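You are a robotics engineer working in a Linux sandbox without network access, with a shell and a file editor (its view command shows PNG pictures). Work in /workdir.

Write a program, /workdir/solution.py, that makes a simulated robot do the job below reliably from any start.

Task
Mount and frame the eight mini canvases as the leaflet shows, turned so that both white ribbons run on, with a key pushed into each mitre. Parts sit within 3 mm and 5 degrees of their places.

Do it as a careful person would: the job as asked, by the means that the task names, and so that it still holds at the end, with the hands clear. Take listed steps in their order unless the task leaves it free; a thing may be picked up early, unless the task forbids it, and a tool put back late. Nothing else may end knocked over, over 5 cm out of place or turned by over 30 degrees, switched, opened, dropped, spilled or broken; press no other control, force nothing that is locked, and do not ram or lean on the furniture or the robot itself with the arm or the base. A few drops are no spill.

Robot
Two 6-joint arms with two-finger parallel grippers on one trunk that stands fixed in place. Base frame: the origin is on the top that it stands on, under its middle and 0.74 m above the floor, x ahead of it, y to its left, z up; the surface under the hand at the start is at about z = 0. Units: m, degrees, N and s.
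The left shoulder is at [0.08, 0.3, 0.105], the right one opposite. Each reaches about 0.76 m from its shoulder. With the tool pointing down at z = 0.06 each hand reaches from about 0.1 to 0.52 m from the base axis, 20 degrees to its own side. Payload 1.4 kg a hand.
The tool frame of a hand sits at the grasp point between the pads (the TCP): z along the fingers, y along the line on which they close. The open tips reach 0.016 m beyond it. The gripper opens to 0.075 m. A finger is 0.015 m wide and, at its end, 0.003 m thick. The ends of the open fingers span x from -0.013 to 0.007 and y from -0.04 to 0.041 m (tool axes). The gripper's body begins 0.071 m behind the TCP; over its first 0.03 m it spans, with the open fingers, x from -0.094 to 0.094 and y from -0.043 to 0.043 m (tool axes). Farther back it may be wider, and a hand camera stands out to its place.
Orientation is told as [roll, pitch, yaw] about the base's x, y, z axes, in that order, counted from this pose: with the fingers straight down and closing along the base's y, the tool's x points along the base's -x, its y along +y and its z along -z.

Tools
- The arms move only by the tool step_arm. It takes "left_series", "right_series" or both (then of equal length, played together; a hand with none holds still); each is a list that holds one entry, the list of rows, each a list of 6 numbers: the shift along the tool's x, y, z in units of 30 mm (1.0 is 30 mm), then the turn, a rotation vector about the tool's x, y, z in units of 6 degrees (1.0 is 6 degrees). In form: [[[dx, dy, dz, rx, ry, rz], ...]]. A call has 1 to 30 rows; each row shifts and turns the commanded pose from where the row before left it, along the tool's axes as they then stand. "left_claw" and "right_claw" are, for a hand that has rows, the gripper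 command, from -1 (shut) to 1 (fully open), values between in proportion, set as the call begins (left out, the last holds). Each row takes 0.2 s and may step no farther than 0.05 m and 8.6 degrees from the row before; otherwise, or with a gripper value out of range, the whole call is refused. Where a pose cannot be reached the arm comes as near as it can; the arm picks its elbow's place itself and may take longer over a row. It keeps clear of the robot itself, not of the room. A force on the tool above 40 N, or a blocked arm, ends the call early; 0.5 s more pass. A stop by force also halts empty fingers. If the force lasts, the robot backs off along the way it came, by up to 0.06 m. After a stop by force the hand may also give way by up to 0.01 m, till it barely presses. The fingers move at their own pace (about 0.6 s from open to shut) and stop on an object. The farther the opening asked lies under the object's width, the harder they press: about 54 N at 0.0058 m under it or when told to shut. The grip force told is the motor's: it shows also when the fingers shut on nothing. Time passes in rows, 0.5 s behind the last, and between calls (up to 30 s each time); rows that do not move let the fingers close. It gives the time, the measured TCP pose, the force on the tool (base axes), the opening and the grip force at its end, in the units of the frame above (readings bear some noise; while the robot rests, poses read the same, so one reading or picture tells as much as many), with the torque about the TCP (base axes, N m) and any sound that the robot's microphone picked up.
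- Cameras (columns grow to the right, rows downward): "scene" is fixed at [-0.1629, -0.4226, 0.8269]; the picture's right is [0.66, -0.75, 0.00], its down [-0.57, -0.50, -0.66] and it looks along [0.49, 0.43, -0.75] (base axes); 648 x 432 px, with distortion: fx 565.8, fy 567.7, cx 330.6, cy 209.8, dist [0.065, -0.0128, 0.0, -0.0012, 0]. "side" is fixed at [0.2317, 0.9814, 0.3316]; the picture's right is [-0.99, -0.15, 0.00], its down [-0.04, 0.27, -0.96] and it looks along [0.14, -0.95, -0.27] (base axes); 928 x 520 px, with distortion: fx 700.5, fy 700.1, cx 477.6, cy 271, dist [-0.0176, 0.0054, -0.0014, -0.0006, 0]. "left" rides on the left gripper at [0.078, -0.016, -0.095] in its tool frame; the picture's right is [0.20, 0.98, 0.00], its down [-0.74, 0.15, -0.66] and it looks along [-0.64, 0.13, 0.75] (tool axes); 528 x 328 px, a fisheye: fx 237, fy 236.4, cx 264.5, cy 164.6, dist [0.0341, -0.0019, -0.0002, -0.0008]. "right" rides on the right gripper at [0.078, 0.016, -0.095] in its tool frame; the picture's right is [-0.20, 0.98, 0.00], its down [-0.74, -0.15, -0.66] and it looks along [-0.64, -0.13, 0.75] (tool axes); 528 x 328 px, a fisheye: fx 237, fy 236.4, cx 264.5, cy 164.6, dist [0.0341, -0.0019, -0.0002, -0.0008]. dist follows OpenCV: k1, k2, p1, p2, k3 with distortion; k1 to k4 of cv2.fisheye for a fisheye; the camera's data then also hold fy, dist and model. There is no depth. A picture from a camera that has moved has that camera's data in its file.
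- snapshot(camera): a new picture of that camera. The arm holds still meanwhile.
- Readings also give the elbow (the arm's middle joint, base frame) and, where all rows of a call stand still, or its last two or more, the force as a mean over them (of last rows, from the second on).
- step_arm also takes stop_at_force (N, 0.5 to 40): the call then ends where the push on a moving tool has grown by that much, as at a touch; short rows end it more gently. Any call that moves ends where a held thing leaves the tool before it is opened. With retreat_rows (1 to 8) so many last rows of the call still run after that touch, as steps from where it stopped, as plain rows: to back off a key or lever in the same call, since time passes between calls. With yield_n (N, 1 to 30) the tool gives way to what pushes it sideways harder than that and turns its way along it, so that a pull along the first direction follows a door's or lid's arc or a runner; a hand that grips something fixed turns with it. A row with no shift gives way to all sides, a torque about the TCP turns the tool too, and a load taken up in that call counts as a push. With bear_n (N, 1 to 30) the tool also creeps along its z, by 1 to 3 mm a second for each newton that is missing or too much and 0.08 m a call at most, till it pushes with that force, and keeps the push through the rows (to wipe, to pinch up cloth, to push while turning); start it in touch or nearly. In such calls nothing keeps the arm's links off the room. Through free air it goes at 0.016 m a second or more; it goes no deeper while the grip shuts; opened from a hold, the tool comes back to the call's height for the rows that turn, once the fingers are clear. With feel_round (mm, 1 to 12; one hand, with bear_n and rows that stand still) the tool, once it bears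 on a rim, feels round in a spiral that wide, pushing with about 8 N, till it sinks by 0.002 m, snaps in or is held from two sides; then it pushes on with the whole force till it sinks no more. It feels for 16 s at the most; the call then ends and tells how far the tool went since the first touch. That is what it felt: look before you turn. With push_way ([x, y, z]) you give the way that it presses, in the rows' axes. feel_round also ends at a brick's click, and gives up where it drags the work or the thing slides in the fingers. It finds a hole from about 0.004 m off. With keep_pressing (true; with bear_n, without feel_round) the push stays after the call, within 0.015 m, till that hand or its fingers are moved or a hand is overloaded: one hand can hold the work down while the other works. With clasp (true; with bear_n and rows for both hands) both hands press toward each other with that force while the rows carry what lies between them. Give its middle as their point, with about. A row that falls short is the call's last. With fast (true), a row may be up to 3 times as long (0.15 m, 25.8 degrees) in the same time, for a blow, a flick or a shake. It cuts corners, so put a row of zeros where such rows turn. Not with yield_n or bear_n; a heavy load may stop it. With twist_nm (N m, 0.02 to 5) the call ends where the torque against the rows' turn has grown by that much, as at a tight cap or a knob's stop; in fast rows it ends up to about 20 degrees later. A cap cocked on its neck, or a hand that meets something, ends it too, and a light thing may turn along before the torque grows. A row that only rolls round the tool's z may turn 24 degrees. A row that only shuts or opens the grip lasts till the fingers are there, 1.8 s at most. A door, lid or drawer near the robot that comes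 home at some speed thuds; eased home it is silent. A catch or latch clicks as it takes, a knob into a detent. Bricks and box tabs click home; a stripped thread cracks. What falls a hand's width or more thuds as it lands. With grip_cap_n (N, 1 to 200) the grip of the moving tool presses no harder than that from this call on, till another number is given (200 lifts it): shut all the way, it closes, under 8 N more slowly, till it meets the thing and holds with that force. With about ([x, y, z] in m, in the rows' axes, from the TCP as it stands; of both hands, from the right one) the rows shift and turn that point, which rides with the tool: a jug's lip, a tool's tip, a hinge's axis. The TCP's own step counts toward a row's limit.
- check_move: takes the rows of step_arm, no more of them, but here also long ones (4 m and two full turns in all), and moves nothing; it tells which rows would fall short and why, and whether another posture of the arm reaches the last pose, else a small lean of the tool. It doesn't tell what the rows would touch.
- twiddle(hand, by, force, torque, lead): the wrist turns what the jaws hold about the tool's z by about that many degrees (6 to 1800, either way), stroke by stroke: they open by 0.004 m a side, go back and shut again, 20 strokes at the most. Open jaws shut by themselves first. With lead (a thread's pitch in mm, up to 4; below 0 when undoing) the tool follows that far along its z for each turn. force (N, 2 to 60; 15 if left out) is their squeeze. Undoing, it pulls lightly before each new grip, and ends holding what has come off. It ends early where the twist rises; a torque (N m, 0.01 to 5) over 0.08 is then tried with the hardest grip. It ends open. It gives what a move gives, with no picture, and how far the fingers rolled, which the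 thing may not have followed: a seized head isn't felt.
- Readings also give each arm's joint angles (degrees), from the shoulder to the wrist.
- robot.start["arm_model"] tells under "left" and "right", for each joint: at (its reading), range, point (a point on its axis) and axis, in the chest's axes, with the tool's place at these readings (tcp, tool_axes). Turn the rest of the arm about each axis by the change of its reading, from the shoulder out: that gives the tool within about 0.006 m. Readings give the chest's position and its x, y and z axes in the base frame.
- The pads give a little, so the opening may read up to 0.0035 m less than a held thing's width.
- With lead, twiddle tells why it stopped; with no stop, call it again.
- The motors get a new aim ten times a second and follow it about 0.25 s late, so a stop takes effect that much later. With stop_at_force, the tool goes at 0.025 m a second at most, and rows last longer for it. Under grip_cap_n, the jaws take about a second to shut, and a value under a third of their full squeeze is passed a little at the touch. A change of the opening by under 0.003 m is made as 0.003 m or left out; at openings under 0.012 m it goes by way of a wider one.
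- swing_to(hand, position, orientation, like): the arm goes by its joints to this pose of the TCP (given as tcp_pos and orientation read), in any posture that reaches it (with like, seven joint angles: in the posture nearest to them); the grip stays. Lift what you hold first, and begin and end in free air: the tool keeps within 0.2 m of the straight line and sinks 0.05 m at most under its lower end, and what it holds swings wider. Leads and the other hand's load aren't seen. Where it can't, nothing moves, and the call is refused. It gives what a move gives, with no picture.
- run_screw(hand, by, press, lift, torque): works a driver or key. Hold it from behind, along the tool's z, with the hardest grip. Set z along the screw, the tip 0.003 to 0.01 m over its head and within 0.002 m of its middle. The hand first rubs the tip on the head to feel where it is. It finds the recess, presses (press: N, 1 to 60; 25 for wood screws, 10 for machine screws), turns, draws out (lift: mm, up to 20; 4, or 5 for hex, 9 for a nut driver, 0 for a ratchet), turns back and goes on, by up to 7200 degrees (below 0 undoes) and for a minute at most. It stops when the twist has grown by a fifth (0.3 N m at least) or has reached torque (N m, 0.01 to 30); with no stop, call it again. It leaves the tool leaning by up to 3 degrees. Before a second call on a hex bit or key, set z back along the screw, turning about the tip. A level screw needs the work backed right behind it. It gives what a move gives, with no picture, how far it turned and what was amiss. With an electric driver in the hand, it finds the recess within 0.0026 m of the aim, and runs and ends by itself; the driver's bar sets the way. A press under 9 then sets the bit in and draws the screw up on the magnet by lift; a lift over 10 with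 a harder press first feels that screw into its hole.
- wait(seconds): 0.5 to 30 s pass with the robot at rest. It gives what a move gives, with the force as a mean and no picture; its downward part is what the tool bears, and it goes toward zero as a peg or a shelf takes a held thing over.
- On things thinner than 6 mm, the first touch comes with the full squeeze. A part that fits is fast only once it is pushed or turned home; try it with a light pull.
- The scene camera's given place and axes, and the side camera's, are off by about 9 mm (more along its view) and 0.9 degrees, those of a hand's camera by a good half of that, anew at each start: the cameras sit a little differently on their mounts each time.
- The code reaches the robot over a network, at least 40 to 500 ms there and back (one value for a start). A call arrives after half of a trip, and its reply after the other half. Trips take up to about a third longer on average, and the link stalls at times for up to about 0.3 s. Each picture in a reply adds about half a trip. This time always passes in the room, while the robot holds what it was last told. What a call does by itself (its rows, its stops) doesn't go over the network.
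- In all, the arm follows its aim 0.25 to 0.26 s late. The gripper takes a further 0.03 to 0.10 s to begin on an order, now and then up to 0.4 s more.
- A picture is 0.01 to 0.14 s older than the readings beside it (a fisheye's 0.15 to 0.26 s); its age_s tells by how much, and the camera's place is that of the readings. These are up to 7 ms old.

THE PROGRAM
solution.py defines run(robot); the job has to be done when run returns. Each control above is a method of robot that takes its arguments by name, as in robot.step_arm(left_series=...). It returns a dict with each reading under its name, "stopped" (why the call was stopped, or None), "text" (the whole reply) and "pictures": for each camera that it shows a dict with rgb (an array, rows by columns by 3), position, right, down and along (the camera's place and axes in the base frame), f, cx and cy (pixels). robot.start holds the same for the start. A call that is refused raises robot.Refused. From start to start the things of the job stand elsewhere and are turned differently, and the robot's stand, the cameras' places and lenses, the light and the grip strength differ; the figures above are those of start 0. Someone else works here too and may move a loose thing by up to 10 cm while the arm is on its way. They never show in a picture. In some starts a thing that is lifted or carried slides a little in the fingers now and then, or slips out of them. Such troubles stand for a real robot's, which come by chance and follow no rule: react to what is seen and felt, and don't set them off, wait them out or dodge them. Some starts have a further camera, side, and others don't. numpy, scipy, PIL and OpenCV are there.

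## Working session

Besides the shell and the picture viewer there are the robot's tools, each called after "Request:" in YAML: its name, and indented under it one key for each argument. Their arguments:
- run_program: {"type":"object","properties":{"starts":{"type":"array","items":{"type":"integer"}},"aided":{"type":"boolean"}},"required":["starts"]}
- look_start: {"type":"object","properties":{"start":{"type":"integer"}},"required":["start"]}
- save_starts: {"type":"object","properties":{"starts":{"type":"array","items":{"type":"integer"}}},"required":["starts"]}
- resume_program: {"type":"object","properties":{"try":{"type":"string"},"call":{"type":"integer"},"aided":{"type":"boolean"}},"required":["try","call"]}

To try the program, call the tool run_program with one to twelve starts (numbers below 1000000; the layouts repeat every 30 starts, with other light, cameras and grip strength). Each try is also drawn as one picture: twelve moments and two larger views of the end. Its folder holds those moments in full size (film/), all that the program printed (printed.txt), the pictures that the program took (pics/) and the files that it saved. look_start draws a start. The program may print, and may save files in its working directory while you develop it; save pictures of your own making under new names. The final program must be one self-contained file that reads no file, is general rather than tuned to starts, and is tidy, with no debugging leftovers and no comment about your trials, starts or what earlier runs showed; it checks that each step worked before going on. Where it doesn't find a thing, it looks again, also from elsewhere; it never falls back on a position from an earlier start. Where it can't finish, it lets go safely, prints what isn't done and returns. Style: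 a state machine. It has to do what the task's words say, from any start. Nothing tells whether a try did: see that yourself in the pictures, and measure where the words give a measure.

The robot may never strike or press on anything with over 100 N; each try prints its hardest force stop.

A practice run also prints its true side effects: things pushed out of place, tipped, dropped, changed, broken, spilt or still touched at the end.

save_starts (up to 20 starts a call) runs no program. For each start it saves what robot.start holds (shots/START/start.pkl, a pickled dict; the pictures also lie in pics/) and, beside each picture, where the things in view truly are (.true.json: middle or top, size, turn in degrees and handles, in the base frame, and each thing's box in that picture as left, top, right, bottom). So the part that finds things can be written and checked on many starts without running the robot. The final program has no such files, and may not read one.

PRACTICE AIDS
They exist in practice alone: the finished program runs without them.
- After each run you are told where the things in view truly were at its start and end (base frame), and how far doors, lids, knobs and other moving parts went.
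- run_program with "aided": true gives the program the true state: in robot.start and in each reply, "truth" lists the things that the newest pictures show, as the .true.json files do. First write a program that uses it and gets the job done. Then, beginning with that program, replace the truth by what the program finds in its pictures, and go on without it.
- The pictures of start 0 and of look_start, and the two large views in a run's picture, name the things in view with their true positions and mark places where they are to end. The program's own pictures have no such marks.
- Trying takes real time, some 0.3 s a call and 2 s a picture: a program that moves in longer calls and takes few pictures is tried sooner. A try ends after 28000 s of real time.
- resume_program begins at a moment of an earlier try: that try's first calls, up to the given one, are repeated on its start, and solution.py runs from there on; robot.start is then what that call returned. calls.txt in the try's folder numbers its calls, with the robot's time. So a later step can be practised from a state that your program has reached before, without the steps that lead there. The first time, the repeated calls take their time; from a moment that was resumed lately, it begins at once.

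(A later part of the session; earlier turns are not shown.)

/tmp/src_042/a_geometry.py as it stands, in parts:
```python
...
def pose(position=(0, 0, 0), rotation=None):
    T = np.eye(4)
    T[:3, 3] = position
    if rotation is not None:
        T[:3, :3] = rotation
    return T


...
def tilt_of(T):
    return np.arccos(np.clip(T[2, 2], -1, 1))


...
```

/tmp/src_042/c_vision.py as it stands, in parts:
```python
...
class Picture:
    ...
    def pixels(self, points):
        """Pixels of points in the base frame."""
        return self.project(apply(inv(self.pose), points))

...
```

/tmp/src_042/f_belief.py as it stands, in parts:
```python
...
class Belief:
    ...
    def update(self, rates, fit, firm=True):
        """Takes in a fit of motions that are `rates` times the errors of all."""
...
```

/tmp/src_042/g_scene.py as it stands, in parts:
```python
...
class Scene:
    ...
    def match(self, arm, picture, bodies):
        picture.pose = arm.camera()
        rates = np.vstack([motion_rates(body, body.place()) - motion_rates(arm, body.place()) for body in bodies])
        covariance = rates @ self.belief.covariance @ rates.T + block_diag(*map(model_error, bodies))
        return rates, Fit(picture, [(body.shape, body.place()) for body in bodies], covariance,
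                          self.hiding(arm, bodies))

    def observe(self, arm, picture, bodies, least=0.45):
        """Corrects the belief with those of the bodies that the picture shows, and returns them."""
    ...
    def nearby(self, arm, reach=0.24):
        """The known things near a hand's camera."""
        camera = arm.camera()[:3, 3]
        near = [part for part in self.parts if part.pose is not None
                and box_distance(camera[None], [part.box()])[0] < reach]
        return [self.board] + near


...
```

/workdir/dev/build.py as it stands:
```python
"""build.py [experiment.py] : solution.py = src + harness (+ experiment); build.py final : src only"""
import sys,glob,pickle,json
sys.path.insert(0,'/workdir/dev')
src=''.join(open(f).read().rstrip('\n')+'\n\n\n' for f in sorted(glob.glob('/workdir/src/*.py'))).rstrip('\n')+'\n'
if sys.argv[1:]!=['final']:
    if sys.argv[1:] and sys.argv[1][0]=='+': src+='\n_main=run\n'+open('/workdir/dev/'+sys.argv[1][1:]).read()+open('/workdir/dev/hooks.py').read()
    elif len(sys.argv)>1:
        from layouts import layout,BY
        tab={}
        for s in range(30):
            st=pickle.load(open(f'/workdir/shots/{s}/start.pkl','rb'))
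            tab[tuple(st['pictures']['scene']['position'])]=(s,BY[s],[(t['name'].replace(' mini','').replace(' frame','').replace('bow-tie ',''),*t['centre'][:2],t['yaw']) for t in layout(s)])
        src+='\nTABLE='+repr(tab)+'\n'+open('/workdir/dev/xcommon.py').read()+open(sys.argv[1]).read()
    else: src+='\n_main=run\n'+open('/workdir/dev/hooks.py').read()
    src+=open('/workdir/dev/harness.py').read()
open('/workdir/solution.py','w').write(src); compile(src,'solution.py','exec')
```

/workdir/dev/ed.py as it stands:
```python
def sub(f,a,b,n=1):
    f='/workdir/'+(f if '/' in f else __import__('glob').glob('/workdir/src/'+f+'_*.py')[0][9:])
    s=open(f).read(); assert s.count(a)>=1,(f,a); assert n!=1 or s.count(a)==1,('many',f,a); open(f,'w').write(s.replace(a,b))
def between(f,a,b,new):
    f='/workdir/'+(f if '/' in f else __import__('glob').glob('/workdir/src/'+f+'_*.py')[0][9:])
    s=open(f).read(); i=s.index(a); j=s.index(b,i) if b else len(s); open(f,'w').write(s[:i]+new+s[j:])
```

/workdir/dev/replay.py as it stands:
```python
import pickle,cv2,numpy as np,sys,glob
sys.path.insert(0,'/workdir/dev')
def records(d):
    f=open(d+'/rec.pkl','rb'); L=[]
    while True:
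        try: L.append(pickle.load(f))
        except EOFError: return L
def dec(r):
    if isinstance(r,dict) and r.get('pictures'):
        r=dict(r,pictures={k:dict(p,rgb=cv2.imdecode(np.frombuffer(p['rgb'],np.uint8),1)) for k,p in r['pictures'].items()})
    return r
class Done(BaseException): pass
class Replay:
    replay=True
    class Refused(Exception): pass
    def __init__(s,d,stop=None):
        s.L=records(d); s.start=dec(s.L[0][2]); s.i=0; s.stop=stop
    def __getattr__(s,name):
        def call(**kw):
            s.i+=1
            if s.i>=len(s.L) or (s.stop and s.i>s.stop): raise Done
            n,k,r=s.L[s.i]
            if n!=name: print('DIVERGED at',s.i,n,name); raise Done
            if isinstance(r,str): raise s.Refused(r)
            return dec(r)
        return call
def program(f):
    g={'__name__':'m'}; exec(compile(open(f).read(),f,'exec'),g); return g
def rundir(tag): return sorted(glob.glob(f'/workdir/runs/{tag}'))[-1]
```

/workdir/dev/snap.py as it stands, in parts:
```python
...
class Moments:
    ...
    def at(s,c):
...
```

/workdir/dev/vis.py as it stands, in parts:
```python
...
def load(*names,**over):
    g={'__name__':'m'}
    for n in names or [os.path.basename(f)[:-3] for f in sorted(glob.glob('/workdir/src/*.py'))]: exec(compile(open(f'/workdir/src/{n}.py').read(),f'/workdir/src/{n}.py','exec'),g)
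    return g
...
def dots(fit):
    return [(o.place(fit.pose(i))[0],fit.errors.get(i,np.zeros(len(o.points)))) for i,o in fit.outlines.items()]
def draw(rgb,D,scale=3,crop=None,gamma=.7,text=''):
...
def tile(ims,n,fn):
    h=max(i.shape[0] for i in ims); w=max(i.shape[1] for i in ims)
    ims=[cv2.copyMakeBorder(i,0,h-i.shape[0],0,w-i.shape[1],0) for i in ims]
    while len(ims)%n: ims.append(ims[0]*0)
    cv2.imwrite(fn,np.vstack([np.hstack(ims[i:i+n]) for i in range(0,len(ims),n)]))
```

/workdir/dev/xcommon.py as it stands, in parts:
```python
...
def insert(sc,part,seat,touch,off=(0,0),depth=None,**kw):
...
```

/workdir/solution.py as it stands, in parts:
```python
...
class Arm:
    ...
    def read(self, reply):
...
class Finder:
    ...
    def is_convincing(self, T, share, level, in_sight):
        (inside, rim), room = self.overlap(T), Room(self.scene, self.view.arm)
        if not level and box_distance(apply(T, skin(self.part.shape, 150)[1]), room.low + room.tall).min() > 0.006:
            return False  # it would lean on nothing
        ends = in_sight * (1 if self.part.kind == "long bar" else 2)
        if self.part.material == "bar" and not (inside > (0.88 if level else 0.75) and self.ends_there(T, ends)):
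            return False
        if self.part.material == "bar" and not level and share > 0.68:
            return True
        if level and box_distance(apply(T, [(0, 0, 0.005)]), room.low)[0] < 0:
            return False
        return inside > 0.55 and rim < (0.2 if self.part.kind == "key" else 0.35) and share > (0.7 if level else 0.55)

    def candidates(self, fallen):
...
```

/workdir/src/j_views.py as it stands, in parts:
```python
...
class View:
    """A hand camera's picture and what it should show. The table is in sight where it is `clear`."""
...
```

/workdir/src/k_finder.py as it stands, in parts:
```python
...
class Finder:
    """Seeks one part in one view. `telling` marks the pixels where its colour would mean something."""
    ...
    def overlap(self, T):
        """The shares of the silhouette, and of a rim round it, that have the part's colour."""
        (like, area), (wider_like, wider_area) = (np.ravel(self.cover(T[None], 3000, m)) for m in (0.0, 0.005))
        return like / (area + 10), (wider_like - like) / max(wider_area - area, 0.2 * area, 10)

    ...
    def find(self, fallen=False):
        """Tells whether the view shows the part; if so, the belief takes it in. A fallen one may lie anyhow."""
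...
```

View /workdir/v/a.png

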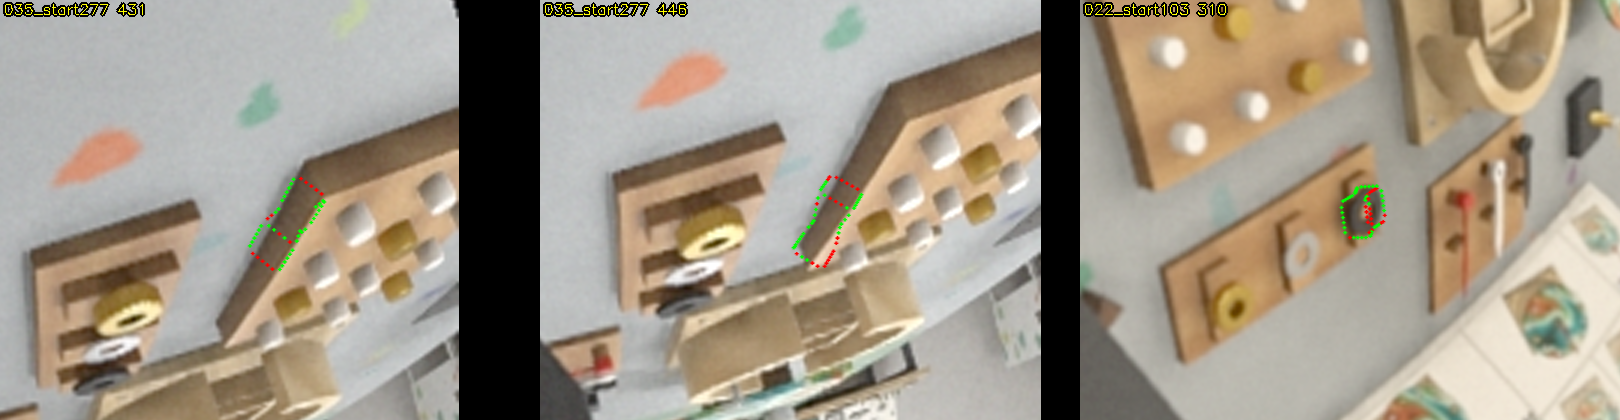

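```bash
cd /workdir; grep -E "found key.*fallen" runs/*/out.txt | cut -c1-160
```

```text
runs/019_start61/out.txt:[1154 1561s]    found key (0.262 0.188 0.002 y148 t15) fallen
runs/019_start62/out.txt:[655 1325s]    found key (0.445 0.427 0.007 y17 t37) fallen
runs/019_start62/out.txt:[704 1479s]    found key (0.295 0.139 -0.006 y35 t26) fallen
runs/019_start65/out.txt:[570 913s]    found key (0.406 0.162 0.015 y18 t109) fallen
runs/020_start73/out.txt:[551 916s]    found key (0.654 0.150 0.000 y-34 t0) fallen roll 1
runs/020_start73/out.txt:[553 933s]    found key (0.656 0.149 0.000 y-34 t0) fallen roll 1
runs/020_start73/out.txt:[555 948s]    found key (0.655 0.148 0.000 y-34 t0) fallen roll 1
runs/020_start73/out.txt:[557 963s]    found key (0.654 0.149 0.000 y-34 t0) fallen roll 1
runs/022_start108/out.txt:[454 669s]    found key (0.200 -0.363 0.000 y-26 t0) fallen roll 0
runs/022_start108/out.txt:[471 702s]    found key (0.179 -0.371 0.000 y-118 t0) fallen roll 0
runs/022_start114/out.txt:[437 831s]    found key (0.049 0.123 0.000 y-77 t0) fallen roll 0
runs/022_start71/out.txt:[547 921s]    found key (0.387 0.118 0.034 y33 t48) fallen roll 1
runs/022_start71/out.txt:[570 999s]    found key (0.364 0.053 0.008 y-58 t20) fallen roll 1
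runs/022_start79/out.txt:[607 1063s]    found key (0.417 -0.118 0.034 y-136 t28) fallen roll 0
runs/023_start10/out.txt:[197 435s]    found key (0.170 0.036 0.000 y164 t0) fallen roll 1
runs/023_start10/out.txt:[197 435s]    found key (0.157 0.082 0.000 y143 t0) fallen roll 1
runs/023_start19/out.txt:[124 286s]    found key (0.175 0.047 0.000 y159 t0) fallen roll 1
runs/023_start19/out.txt:[124 286s]    found key (0.168 0.088 0.004 y9 t36) fallen roll 0
runs/023_start6/out.txt:[122 290s]    found key (0.164 0.016 0.000 y164 t0) fallen roll 1
runs/023_start6/out.txt:[122 290s]    found key (0.161 -0.030 0.000 y159 t0) fallen roll 1
runs/023_start8/out.txt:[171 356s]    found key (0.160 0.016 0.000 y53 t0) fallen roll 1
runs/023_start8/out.txt:[171 356s]    found key (0.179 -0.040 0.000 y77 t0) fallen roll 1
runs/024_start141/out.txt:[669 1044s]    found key (0.126 -0.010 -0.000 y-17 t0) fallen roll 0
runs/024_start143/out.txt:[485 740s]    found key (0.118 0.062 -0.000 y-170 t0) fallen roll 0
runs/024_start143/out.txt:[537 798s]    found key (0.137 -0.109 -0.000 y2 t0) fallen roll 0
runs/024_start143/out.txt:[590 863s]    found key (0.195 0.269 0.025 y-135 t1) fallen roll 0
runs/035_start277/out.txt:[521 882s]    found key (0.651 -0.672 0.000 y108 t0) fallen roll 0
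runs/035_start277/out.txt:[523 886s]    found key (0.651 -0.671 0.000 y-73 t0) fallen roll 0
runs/035_start277/out.txt:[525 889s]    found key (0.650 -0.672 0.000 y107 t0) fallen roll 0
runs/035_start277/out.txt:[527 894s]    found key (0.652 -0.672 0.000 y107 t0) fallen roll 0
runs/035_start277/out.txt:[533 911s]    found key (0.650 -0.671 0.000 y-71 t0) fallen roll 0
runs/035_start277/out.txt:[543 934s]    found key (0.651 -0.671 0.000 y107 t0) fallen roll 0
runs/036_start277/out.txt:[19 912s]    found key (0.647 -0.659 0.000 y-57 t0) fallen roll 0
runs/036_start277/out.txt:[46 962s]    found key (0.649 -0.671 0.000 y-78 t0) fallen roll 0
runs/036_start277/out.txt:[48 965s]    found key (0.650 -0.670 0.000 y100 t0) fallen roll 0
runs/036_start277/out.txt:[50 969s]    found key (0.650 -0.671 0.000 y101 t0) fallen roll 0
runs/036_start277/out.txt:[52 974s]    found key (0.650 -0.671 0.000 y-80 t0) fallen roll 0
runs/036_start277/out.txt:[60 993s]    found key (0.650 -0.670 0.000 y-78 t0) fallen roll 0
runs/041_start277/out.txt:[19 918s]    found key (0.647 -0.659 0.000 y-57 t0) fallen roll 0
runs/041_start277/out.txt:[41 960s]    found key (0.633 -0.671 0.000 y-75 t0) fallen roll 1
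runs/041_start277/out.txt:[52 985s]    found key (0.615 -0.667 0.000 y60 t0) fallen roll 0
runs/041_start277/out.txt:[168 1124s]    found key (0.187 -0.026 -0.000 y-30 t0) fallen roll 0
runs/042_start294/out.txt:[462 823s]    found key (0.406 0.306 0.024 y-45 t0) fallen roll 0
runs/043_start294/out.txt:[2 822s]    found key (0.540 0.378 0.001 y-62 t1) fallen roll 1
```

```bash
cd /workdir/dev; export OMP_NUM_THREADS=1 OPENBLAS_NUM_THREADS=1; cat > /tmp/f6.py <<'E'
import sys,time; sys.path.insert(0,'/workdir/dev')
from snap import *
from vis import *
g=load(); globals().update(g); ims=[]; np.set_printoptions(precision=3,suppress=True)
for tag,cs in (('019_start61',[1154]),('019_start62',[655,704]),('019_start65',[570]),('022_start71',[547,570]),('022_start79',[607])):
  M=Moments(g,tag)
  for c0 in cs:
   ks=sorted(M.S); i=ks.index(c0)
   for c in ks[max(0,i-1):i+3]:
    sc,arm,pic,part,st=M.at(c)
    if any(p.holder for p in sc.parts): continue
    q=[p for p,(T,_,_) in zip(sc.parts,M.S[c0]['parts']) if p.kind=='key' and T is None][0]; q.pose=None
    sc.observe(arm,pic,sc.nearby(arm,.3)); view=View(sc,arm,pic)
    F=Finder(view,q); old=Finder.is_convincing; log=[]
    def ic(s,T,share,level,sight):
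        r=old(s,T,share,level,sight)
        if r: log.append((s.part.roll,T[:3,3].round(3).tolist(),round(np.degrees(tilt_of(T))),round(float(share),2),np.round(s.overlap(T),2).tolist()))
        return r
    Finder.is_convincing=ic; ok=F.find(True); Finder.is_convincing=old
    print(tag,c,ok,log,flush=True)
    if ok:
        _,fit=sc.match(arm,pic,[q]); u=pic.pixels(q.pose[None,:3,3])[0]
        ims.append(draw(pic.rgb,dots(fit),3,(u[0]-50,u[1]-45,u[0]+50,u[1]+45),text=f'{tag} {c}'))
tile(ims,5,'/workdir/v/a.png')
E
python /tmp/f6.py
```

```text
019_start61 1152 False []
019_start61 1154 False []
019_start61 1157 False []
019_start61 1159 False []Traceback (most recent call last):
  File "/tmp/f6.py", line 8, in <module>
    ks=sorted(M.S); i=ks.index(c0)
                      ~~~~~~~~^^^^
ValueError: 655 is not in list
```

View /workdir/v/a.png

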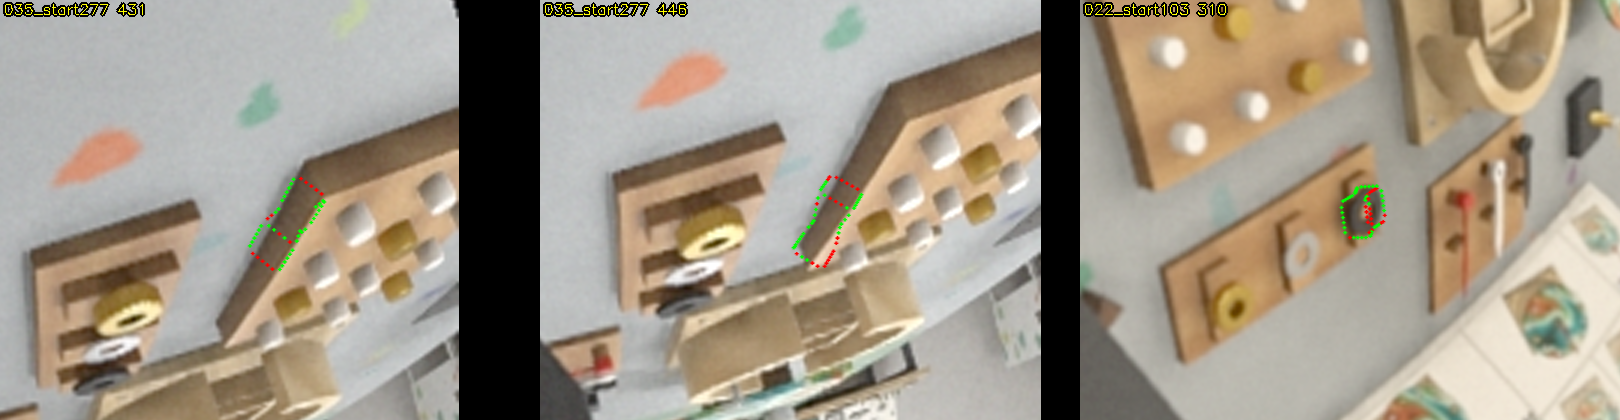

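```bash
cd /workdir/dev; export OMP_NUM_THREADS=1 OPENBLAS_NUM_THREADS=1; sed -i "s/for tag,cs in (.*/for tag,cs in (('022_start71',[547,570]),('022_start79',[607]),('019_start65',[570]),('020_start73',[551])):/; s/   ks=sorted(M.S); i=ks.index(c0)/   ks=sorted(M.S)\n   if c0 not in ks: continue\n   i=ks.index(c0)/" /tmp/f6.py; python /tmp/f6.py
```

```text
022_start71 544 False []
022_start71 547 True [(1, [0.388, 0.12, 0.035], 35, 0.59, [0.59, 0.12])]
022_start71 549 False []
022_start71 551 False []
022_start71 568 False []
022_start71 570 True [(0, [0.336, 0.056, 0.035], 41, 0.56, [0.72, 0.13]), (1, [0.363, 0.053, 0.008], 19, 0.64, [0.79, 0.16])]
022_start71 573 True [(1, [0.362, 0.056, 0.011], 4, 0.59, [0.82, 0.17])]
022_start71 576 False []
019_start65 568 False []
019_start65 570 False []
019_start65 574 False []
019_start65 576 False []
020_start73 549 False []
020_start73 551 True [(1, [0.654, 0.149, 0.0], 0, 1.0, [0.8, 0.01])]
020_start73 553 True [(1, [0.655, 0.149, 0.0], 0, 1.0, [0.84, 0.02]), (1, [0.655, 0.149, 0.0], 0, 1.0, [0.84, 0.02])]
020_start73 555 True [(1, [0.654, 0.148, 0.0], 0, 1.0, [0.82, -0.0]), (1, [0.654, 0.148, 0.0], 0, 1.0, [0.82, -0.0])]
```

View /workdir/v/a.png

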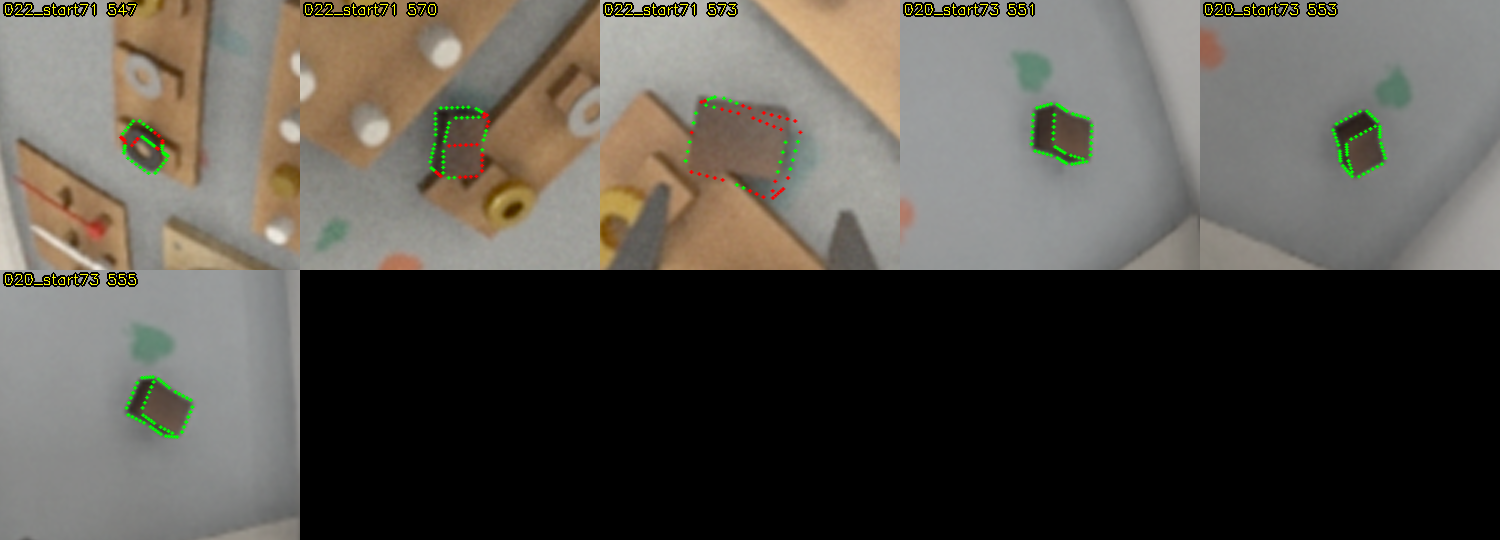

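```bash
cd /workdir/dev; export OMP_NUM_THREADS=1 OPENBLAS_NUM_THREADS=1; python - <<'E'
from ed import *
sub('k','''        return inside > 0.55 and rim < (0.2 if self.part.kind == "key" else 0.35) and share > (0.7 if level else 0.55)
''','''        if self.part.kind == "key" and (rim > 0.2 or inside < 0.7 and not level):
            return False  # the neighbouring kit has dark things of its size
        return inside > 0.55 and rim < 0.35 and share > (0.7 if level else 0.55)
''')
E
python /tmp/f6.py | cut -c1-120; python /tmp/f1.py | grep cands | grep -v '\[\]'; cd ..; python dev/build.py final; python dev/unused.py; awk 'length>120' solution.py; python -c "import ast;ast.parse(open('solution.py').read())"; diff /tmp/final_039.py solution.py; cp solution.py /tmp/final_044.py; rm -rf /tmp/src_044; cp -r src /tmp/src_044
```

```text
022_start71 544 False []
022_start71 547 False []
022_start71 549 False []
022_start71 551 False []
022_start71 568 False []
022_start71 570 True [(0, [0.336, 0.056, 0.035], 41, 0.56, [0.72, 0.13]), (1, [0.363, 0.053, 0.008], 19, 0.64, [0.79, 0.
022_start71 573 True [(1, [0.362, 0.056, 0.011], 4, 0.59, [0.82, 0.17])]
022_start71 576 False []
019_start65 568 False []
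019_start65 570 False []
019_start65 574 False []
019_start65 576 False []
020_start73 549 False []
020_start73 551 True [(1, [0.654, 0.149, 0.0], 0, 1.0, [0.8, 0.01])]
020_start73 553 True [(1, [0.655, 0.149, 0.0], 0, 1.0, [0.84, 0.02]), (1, [0.655, 0.149, 0.0], 0, 1.0, [0.84, 0.02])]
020_start73 555 True [(1, [0.654, 0.148, 0.0], 0, 1.0, [0.82, -0.0]), (1, [0.654, 0.148, 0.0], 0, 1.0, [0.82, -0.0])]
   cands [(array([ 0.541,  0.378, -0.   ]), np.float64(0.93))]
   cands [(array([0.54 , 0.379, 0.002]), np.float64(0.88))]
   cands [(array([0.541, 0.379, 0.   ]), np.float64(0.92))]
   cands [(array([0.538, 0.378, 0.009]), np.float64(0.78))]
   cands [(array([0.542, 0.379, 0.   ]), np.float64(0.98))]
   cands [(array([0.539, 0.379, 0.003]), np.float64(0.96))]
unused ['_']
undefined set()
1226c1226
< DRAG_LENGTH = 0.045
---
> DRAG_LENGTHS = (0.045, 0.075)
1427c1427,1428
<     pitches = (0, -10, -20, -32, -42, 10, 20, 28, 36, 43, 48) + awkward * (-5, -15, -26, -37, 51)
---
>     pitches = (0, -10, -20, -32, -42, 10, 20, 28, 36, 43, 48) + awkward * (-5, -15, -26, -37)
>     pitches += (51,) * (awkward and kind != "key")
1443,1447c1444,1451
<     """Tool poses in a part's axes at which the tips stand on its top, near the rim."""
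<     poses, spots = [], np.array(list(itertools.product((-1, 0, 1), repeat=2))) * np.subtract(size[:2], 0.004)
<     for spot, yaw, pitch in itertools.product(spots, range(0, 360, 30), (0, 15, -15, 30, -30, 45)):
<         tilted = DOWN @ turn(1, -pitch * DEG)
<         lowest = min(apply(tilted, TIP_CORNERS), key=lambda corner: corner[2])
---
>     """Tool poses in a part's axes at which the tips stand on its top. A hand that leans sideways reaches farthest."""
>     rim = np.array(list(itertools.product((-1, 0, 1), repeat=2))) * np.subtract(size[:2], 0.004)
>     poses, (spots, step) = [], (rim, 30) if size[0] > 0.02 else ([(0, 0)], 10)
>     stances = [(pitch, 0) for pitch in (0, 15, -15, 30, -30, 45)] + [(0, lean) for lean in (42, -42, 56, -56)]
>     for spot, yaw, (pitch, lean) in itertools.product(spots, range(0, 360, step), stances):
>         tilted = DOWN @ turn(1, -pitch * DEG) @ turn(0, lean * DEG)
>         corners = apply(tilted, TIP_CORNERS)
>         lowest = corners.mean(0) if lean else corners[corners[:, 2].argmin()]
1504c1508
<                 costs[able] += np.where(gaps > TIGHT_GAP, taking * np.maximum(0, 1 - gaps / 0.007), np.inf)
---
>                 costs[able] += np.where(gaps > TIGHT_GAP, np.maximum(0, 1 - gaps / 0.007), np.inf)
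1520,1521c1524,1528
<         """How hard it is to put the part on each seat with each grip. Pressing needs room from the robot itself."""
<         costs = self.costs(arm, self.goals, grips, False, False)
---
>         """How hard it is to put the part on each seat with each grip.
> 
>         Pressing needs room from the robot itself, and a camera that looks nearly level aims badly.
>         """
>         costs = self.costs(arm, self.goals, grips, False, False) + 3 * (-grips[:, 2, 2] < np.cos(40 * DEG))
1566c1573
<     def dragging(self):
---
>     def dragging(self, length):
1569c1576
<         goals = np.array([shift(*step) @ part.pose for step in circle(DRAG_LENGTH)])
---
>         goals = np.array([shift(*step) @ part.pose for step in circle(length)])
1888c1895
<         chance, n = np.random.default_rng(0), 6000
---
>         chance, n = np.random.default_rng(part.setbacks), 6000
1942a1950,1962
> def top_likeness(view, part, T):
>     """The share of a part's top that is in sight at this pose, and the share that is seen to have its colour."""
>     points = apply(T, grid(*(np.linspace(-0.5, 0.5, 7) * half for half in part.size[:2]), part.size[2]).reshape(-1, 3))
>     shown, colours = view.shows(points), view.picture.lookup(view.picture.pixels(points), view.hsv)
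>     return shown.mean(), (shown * likeness(colours, part.material)).mean()
> 
> 
> def is_empty_slot(view, part):
>     """A slot has its key's outline, so only the colour tells whether the key is in it."""
>     shown, like = top_likeness(view, part, part.pose)
>     return part.kind == "key" and part.seat is not None and shown == 1 and like < 0.55
> 
> 
1982c2002
<         """Whether enough of the part would show to tell what it is. Of a long bar one end will do."""
---
>         """Whether enough of the part would show to tell what it is. Of a long bar or a key one end will do."""
1986c2006
<         return shown > 0.55 and all(ends) or self.part.kind == "long bar" and shown > 0.68 and any(ends)
---
>         return shown > 0.55 and all(ends) or self.part.kind in ("long bar", "key") and shown > 0.68 and any(ends)
2133c2153,2155
<         return inside > 0.55 and rim < (0.2 if self.part.kind == "key" else 0.35) and share > (0.7 if level else 0.55)
---
>         if self.part.kind == "key" and (rim > 0.2 or inside < 0.7 and not level):
>             return False  # the neighbouring kit has dark things of its size
>         return inside > 0.55 and rim < 0.35 and share > (0.7 if level else 0.55)
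2155d2176
<         top = grid(*(np.linspace(-0.5, 0.5, 7) * half for half in part.size[:2]), part.size[2]).reshape(-1, 3)
2157,2159c2178
<             points = apply(self.scene.board.pose @ seat, top)
<             colours = self.picture.lookup(self.picture.pixels(points), self.view.hsv)
<             if (self.view.shows(points) * likeness(colours, part.material)).mean() > 0.6:
---
>             if top_likeness(self.view, part, self.scene.board.pose @ seat)[1] > (0.75 if part.kind == "key" else 0.6):
2291c2310,2313
<             part.absences = 0 if part in seen else part.absences + Finder(view, part).is_gone()
---
>             empty = is_empty_slot(view, part)
>             if empty:
>                 seen.discard(part)
>             part.absences = 0 if part in seen else part.absences + (empty or Finder(view, part).is_gone())
2355,2356c2377,2379
<         for self.part in [part for part in known if part.setbacks > 2 and lies_flat(part.pose)]:
<             self.carry = Planner(self.scene, self.part, []).dragging()
---
>         stuck = [part for part in known if part.setbacks > 2 and lies_flat(part.pose)]
>         for self.part, length in itertools.product(stuck, DRAG_LENGTHS):
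>             self.carry = Planner(self.scene, self.part, []).dragging(length)
```

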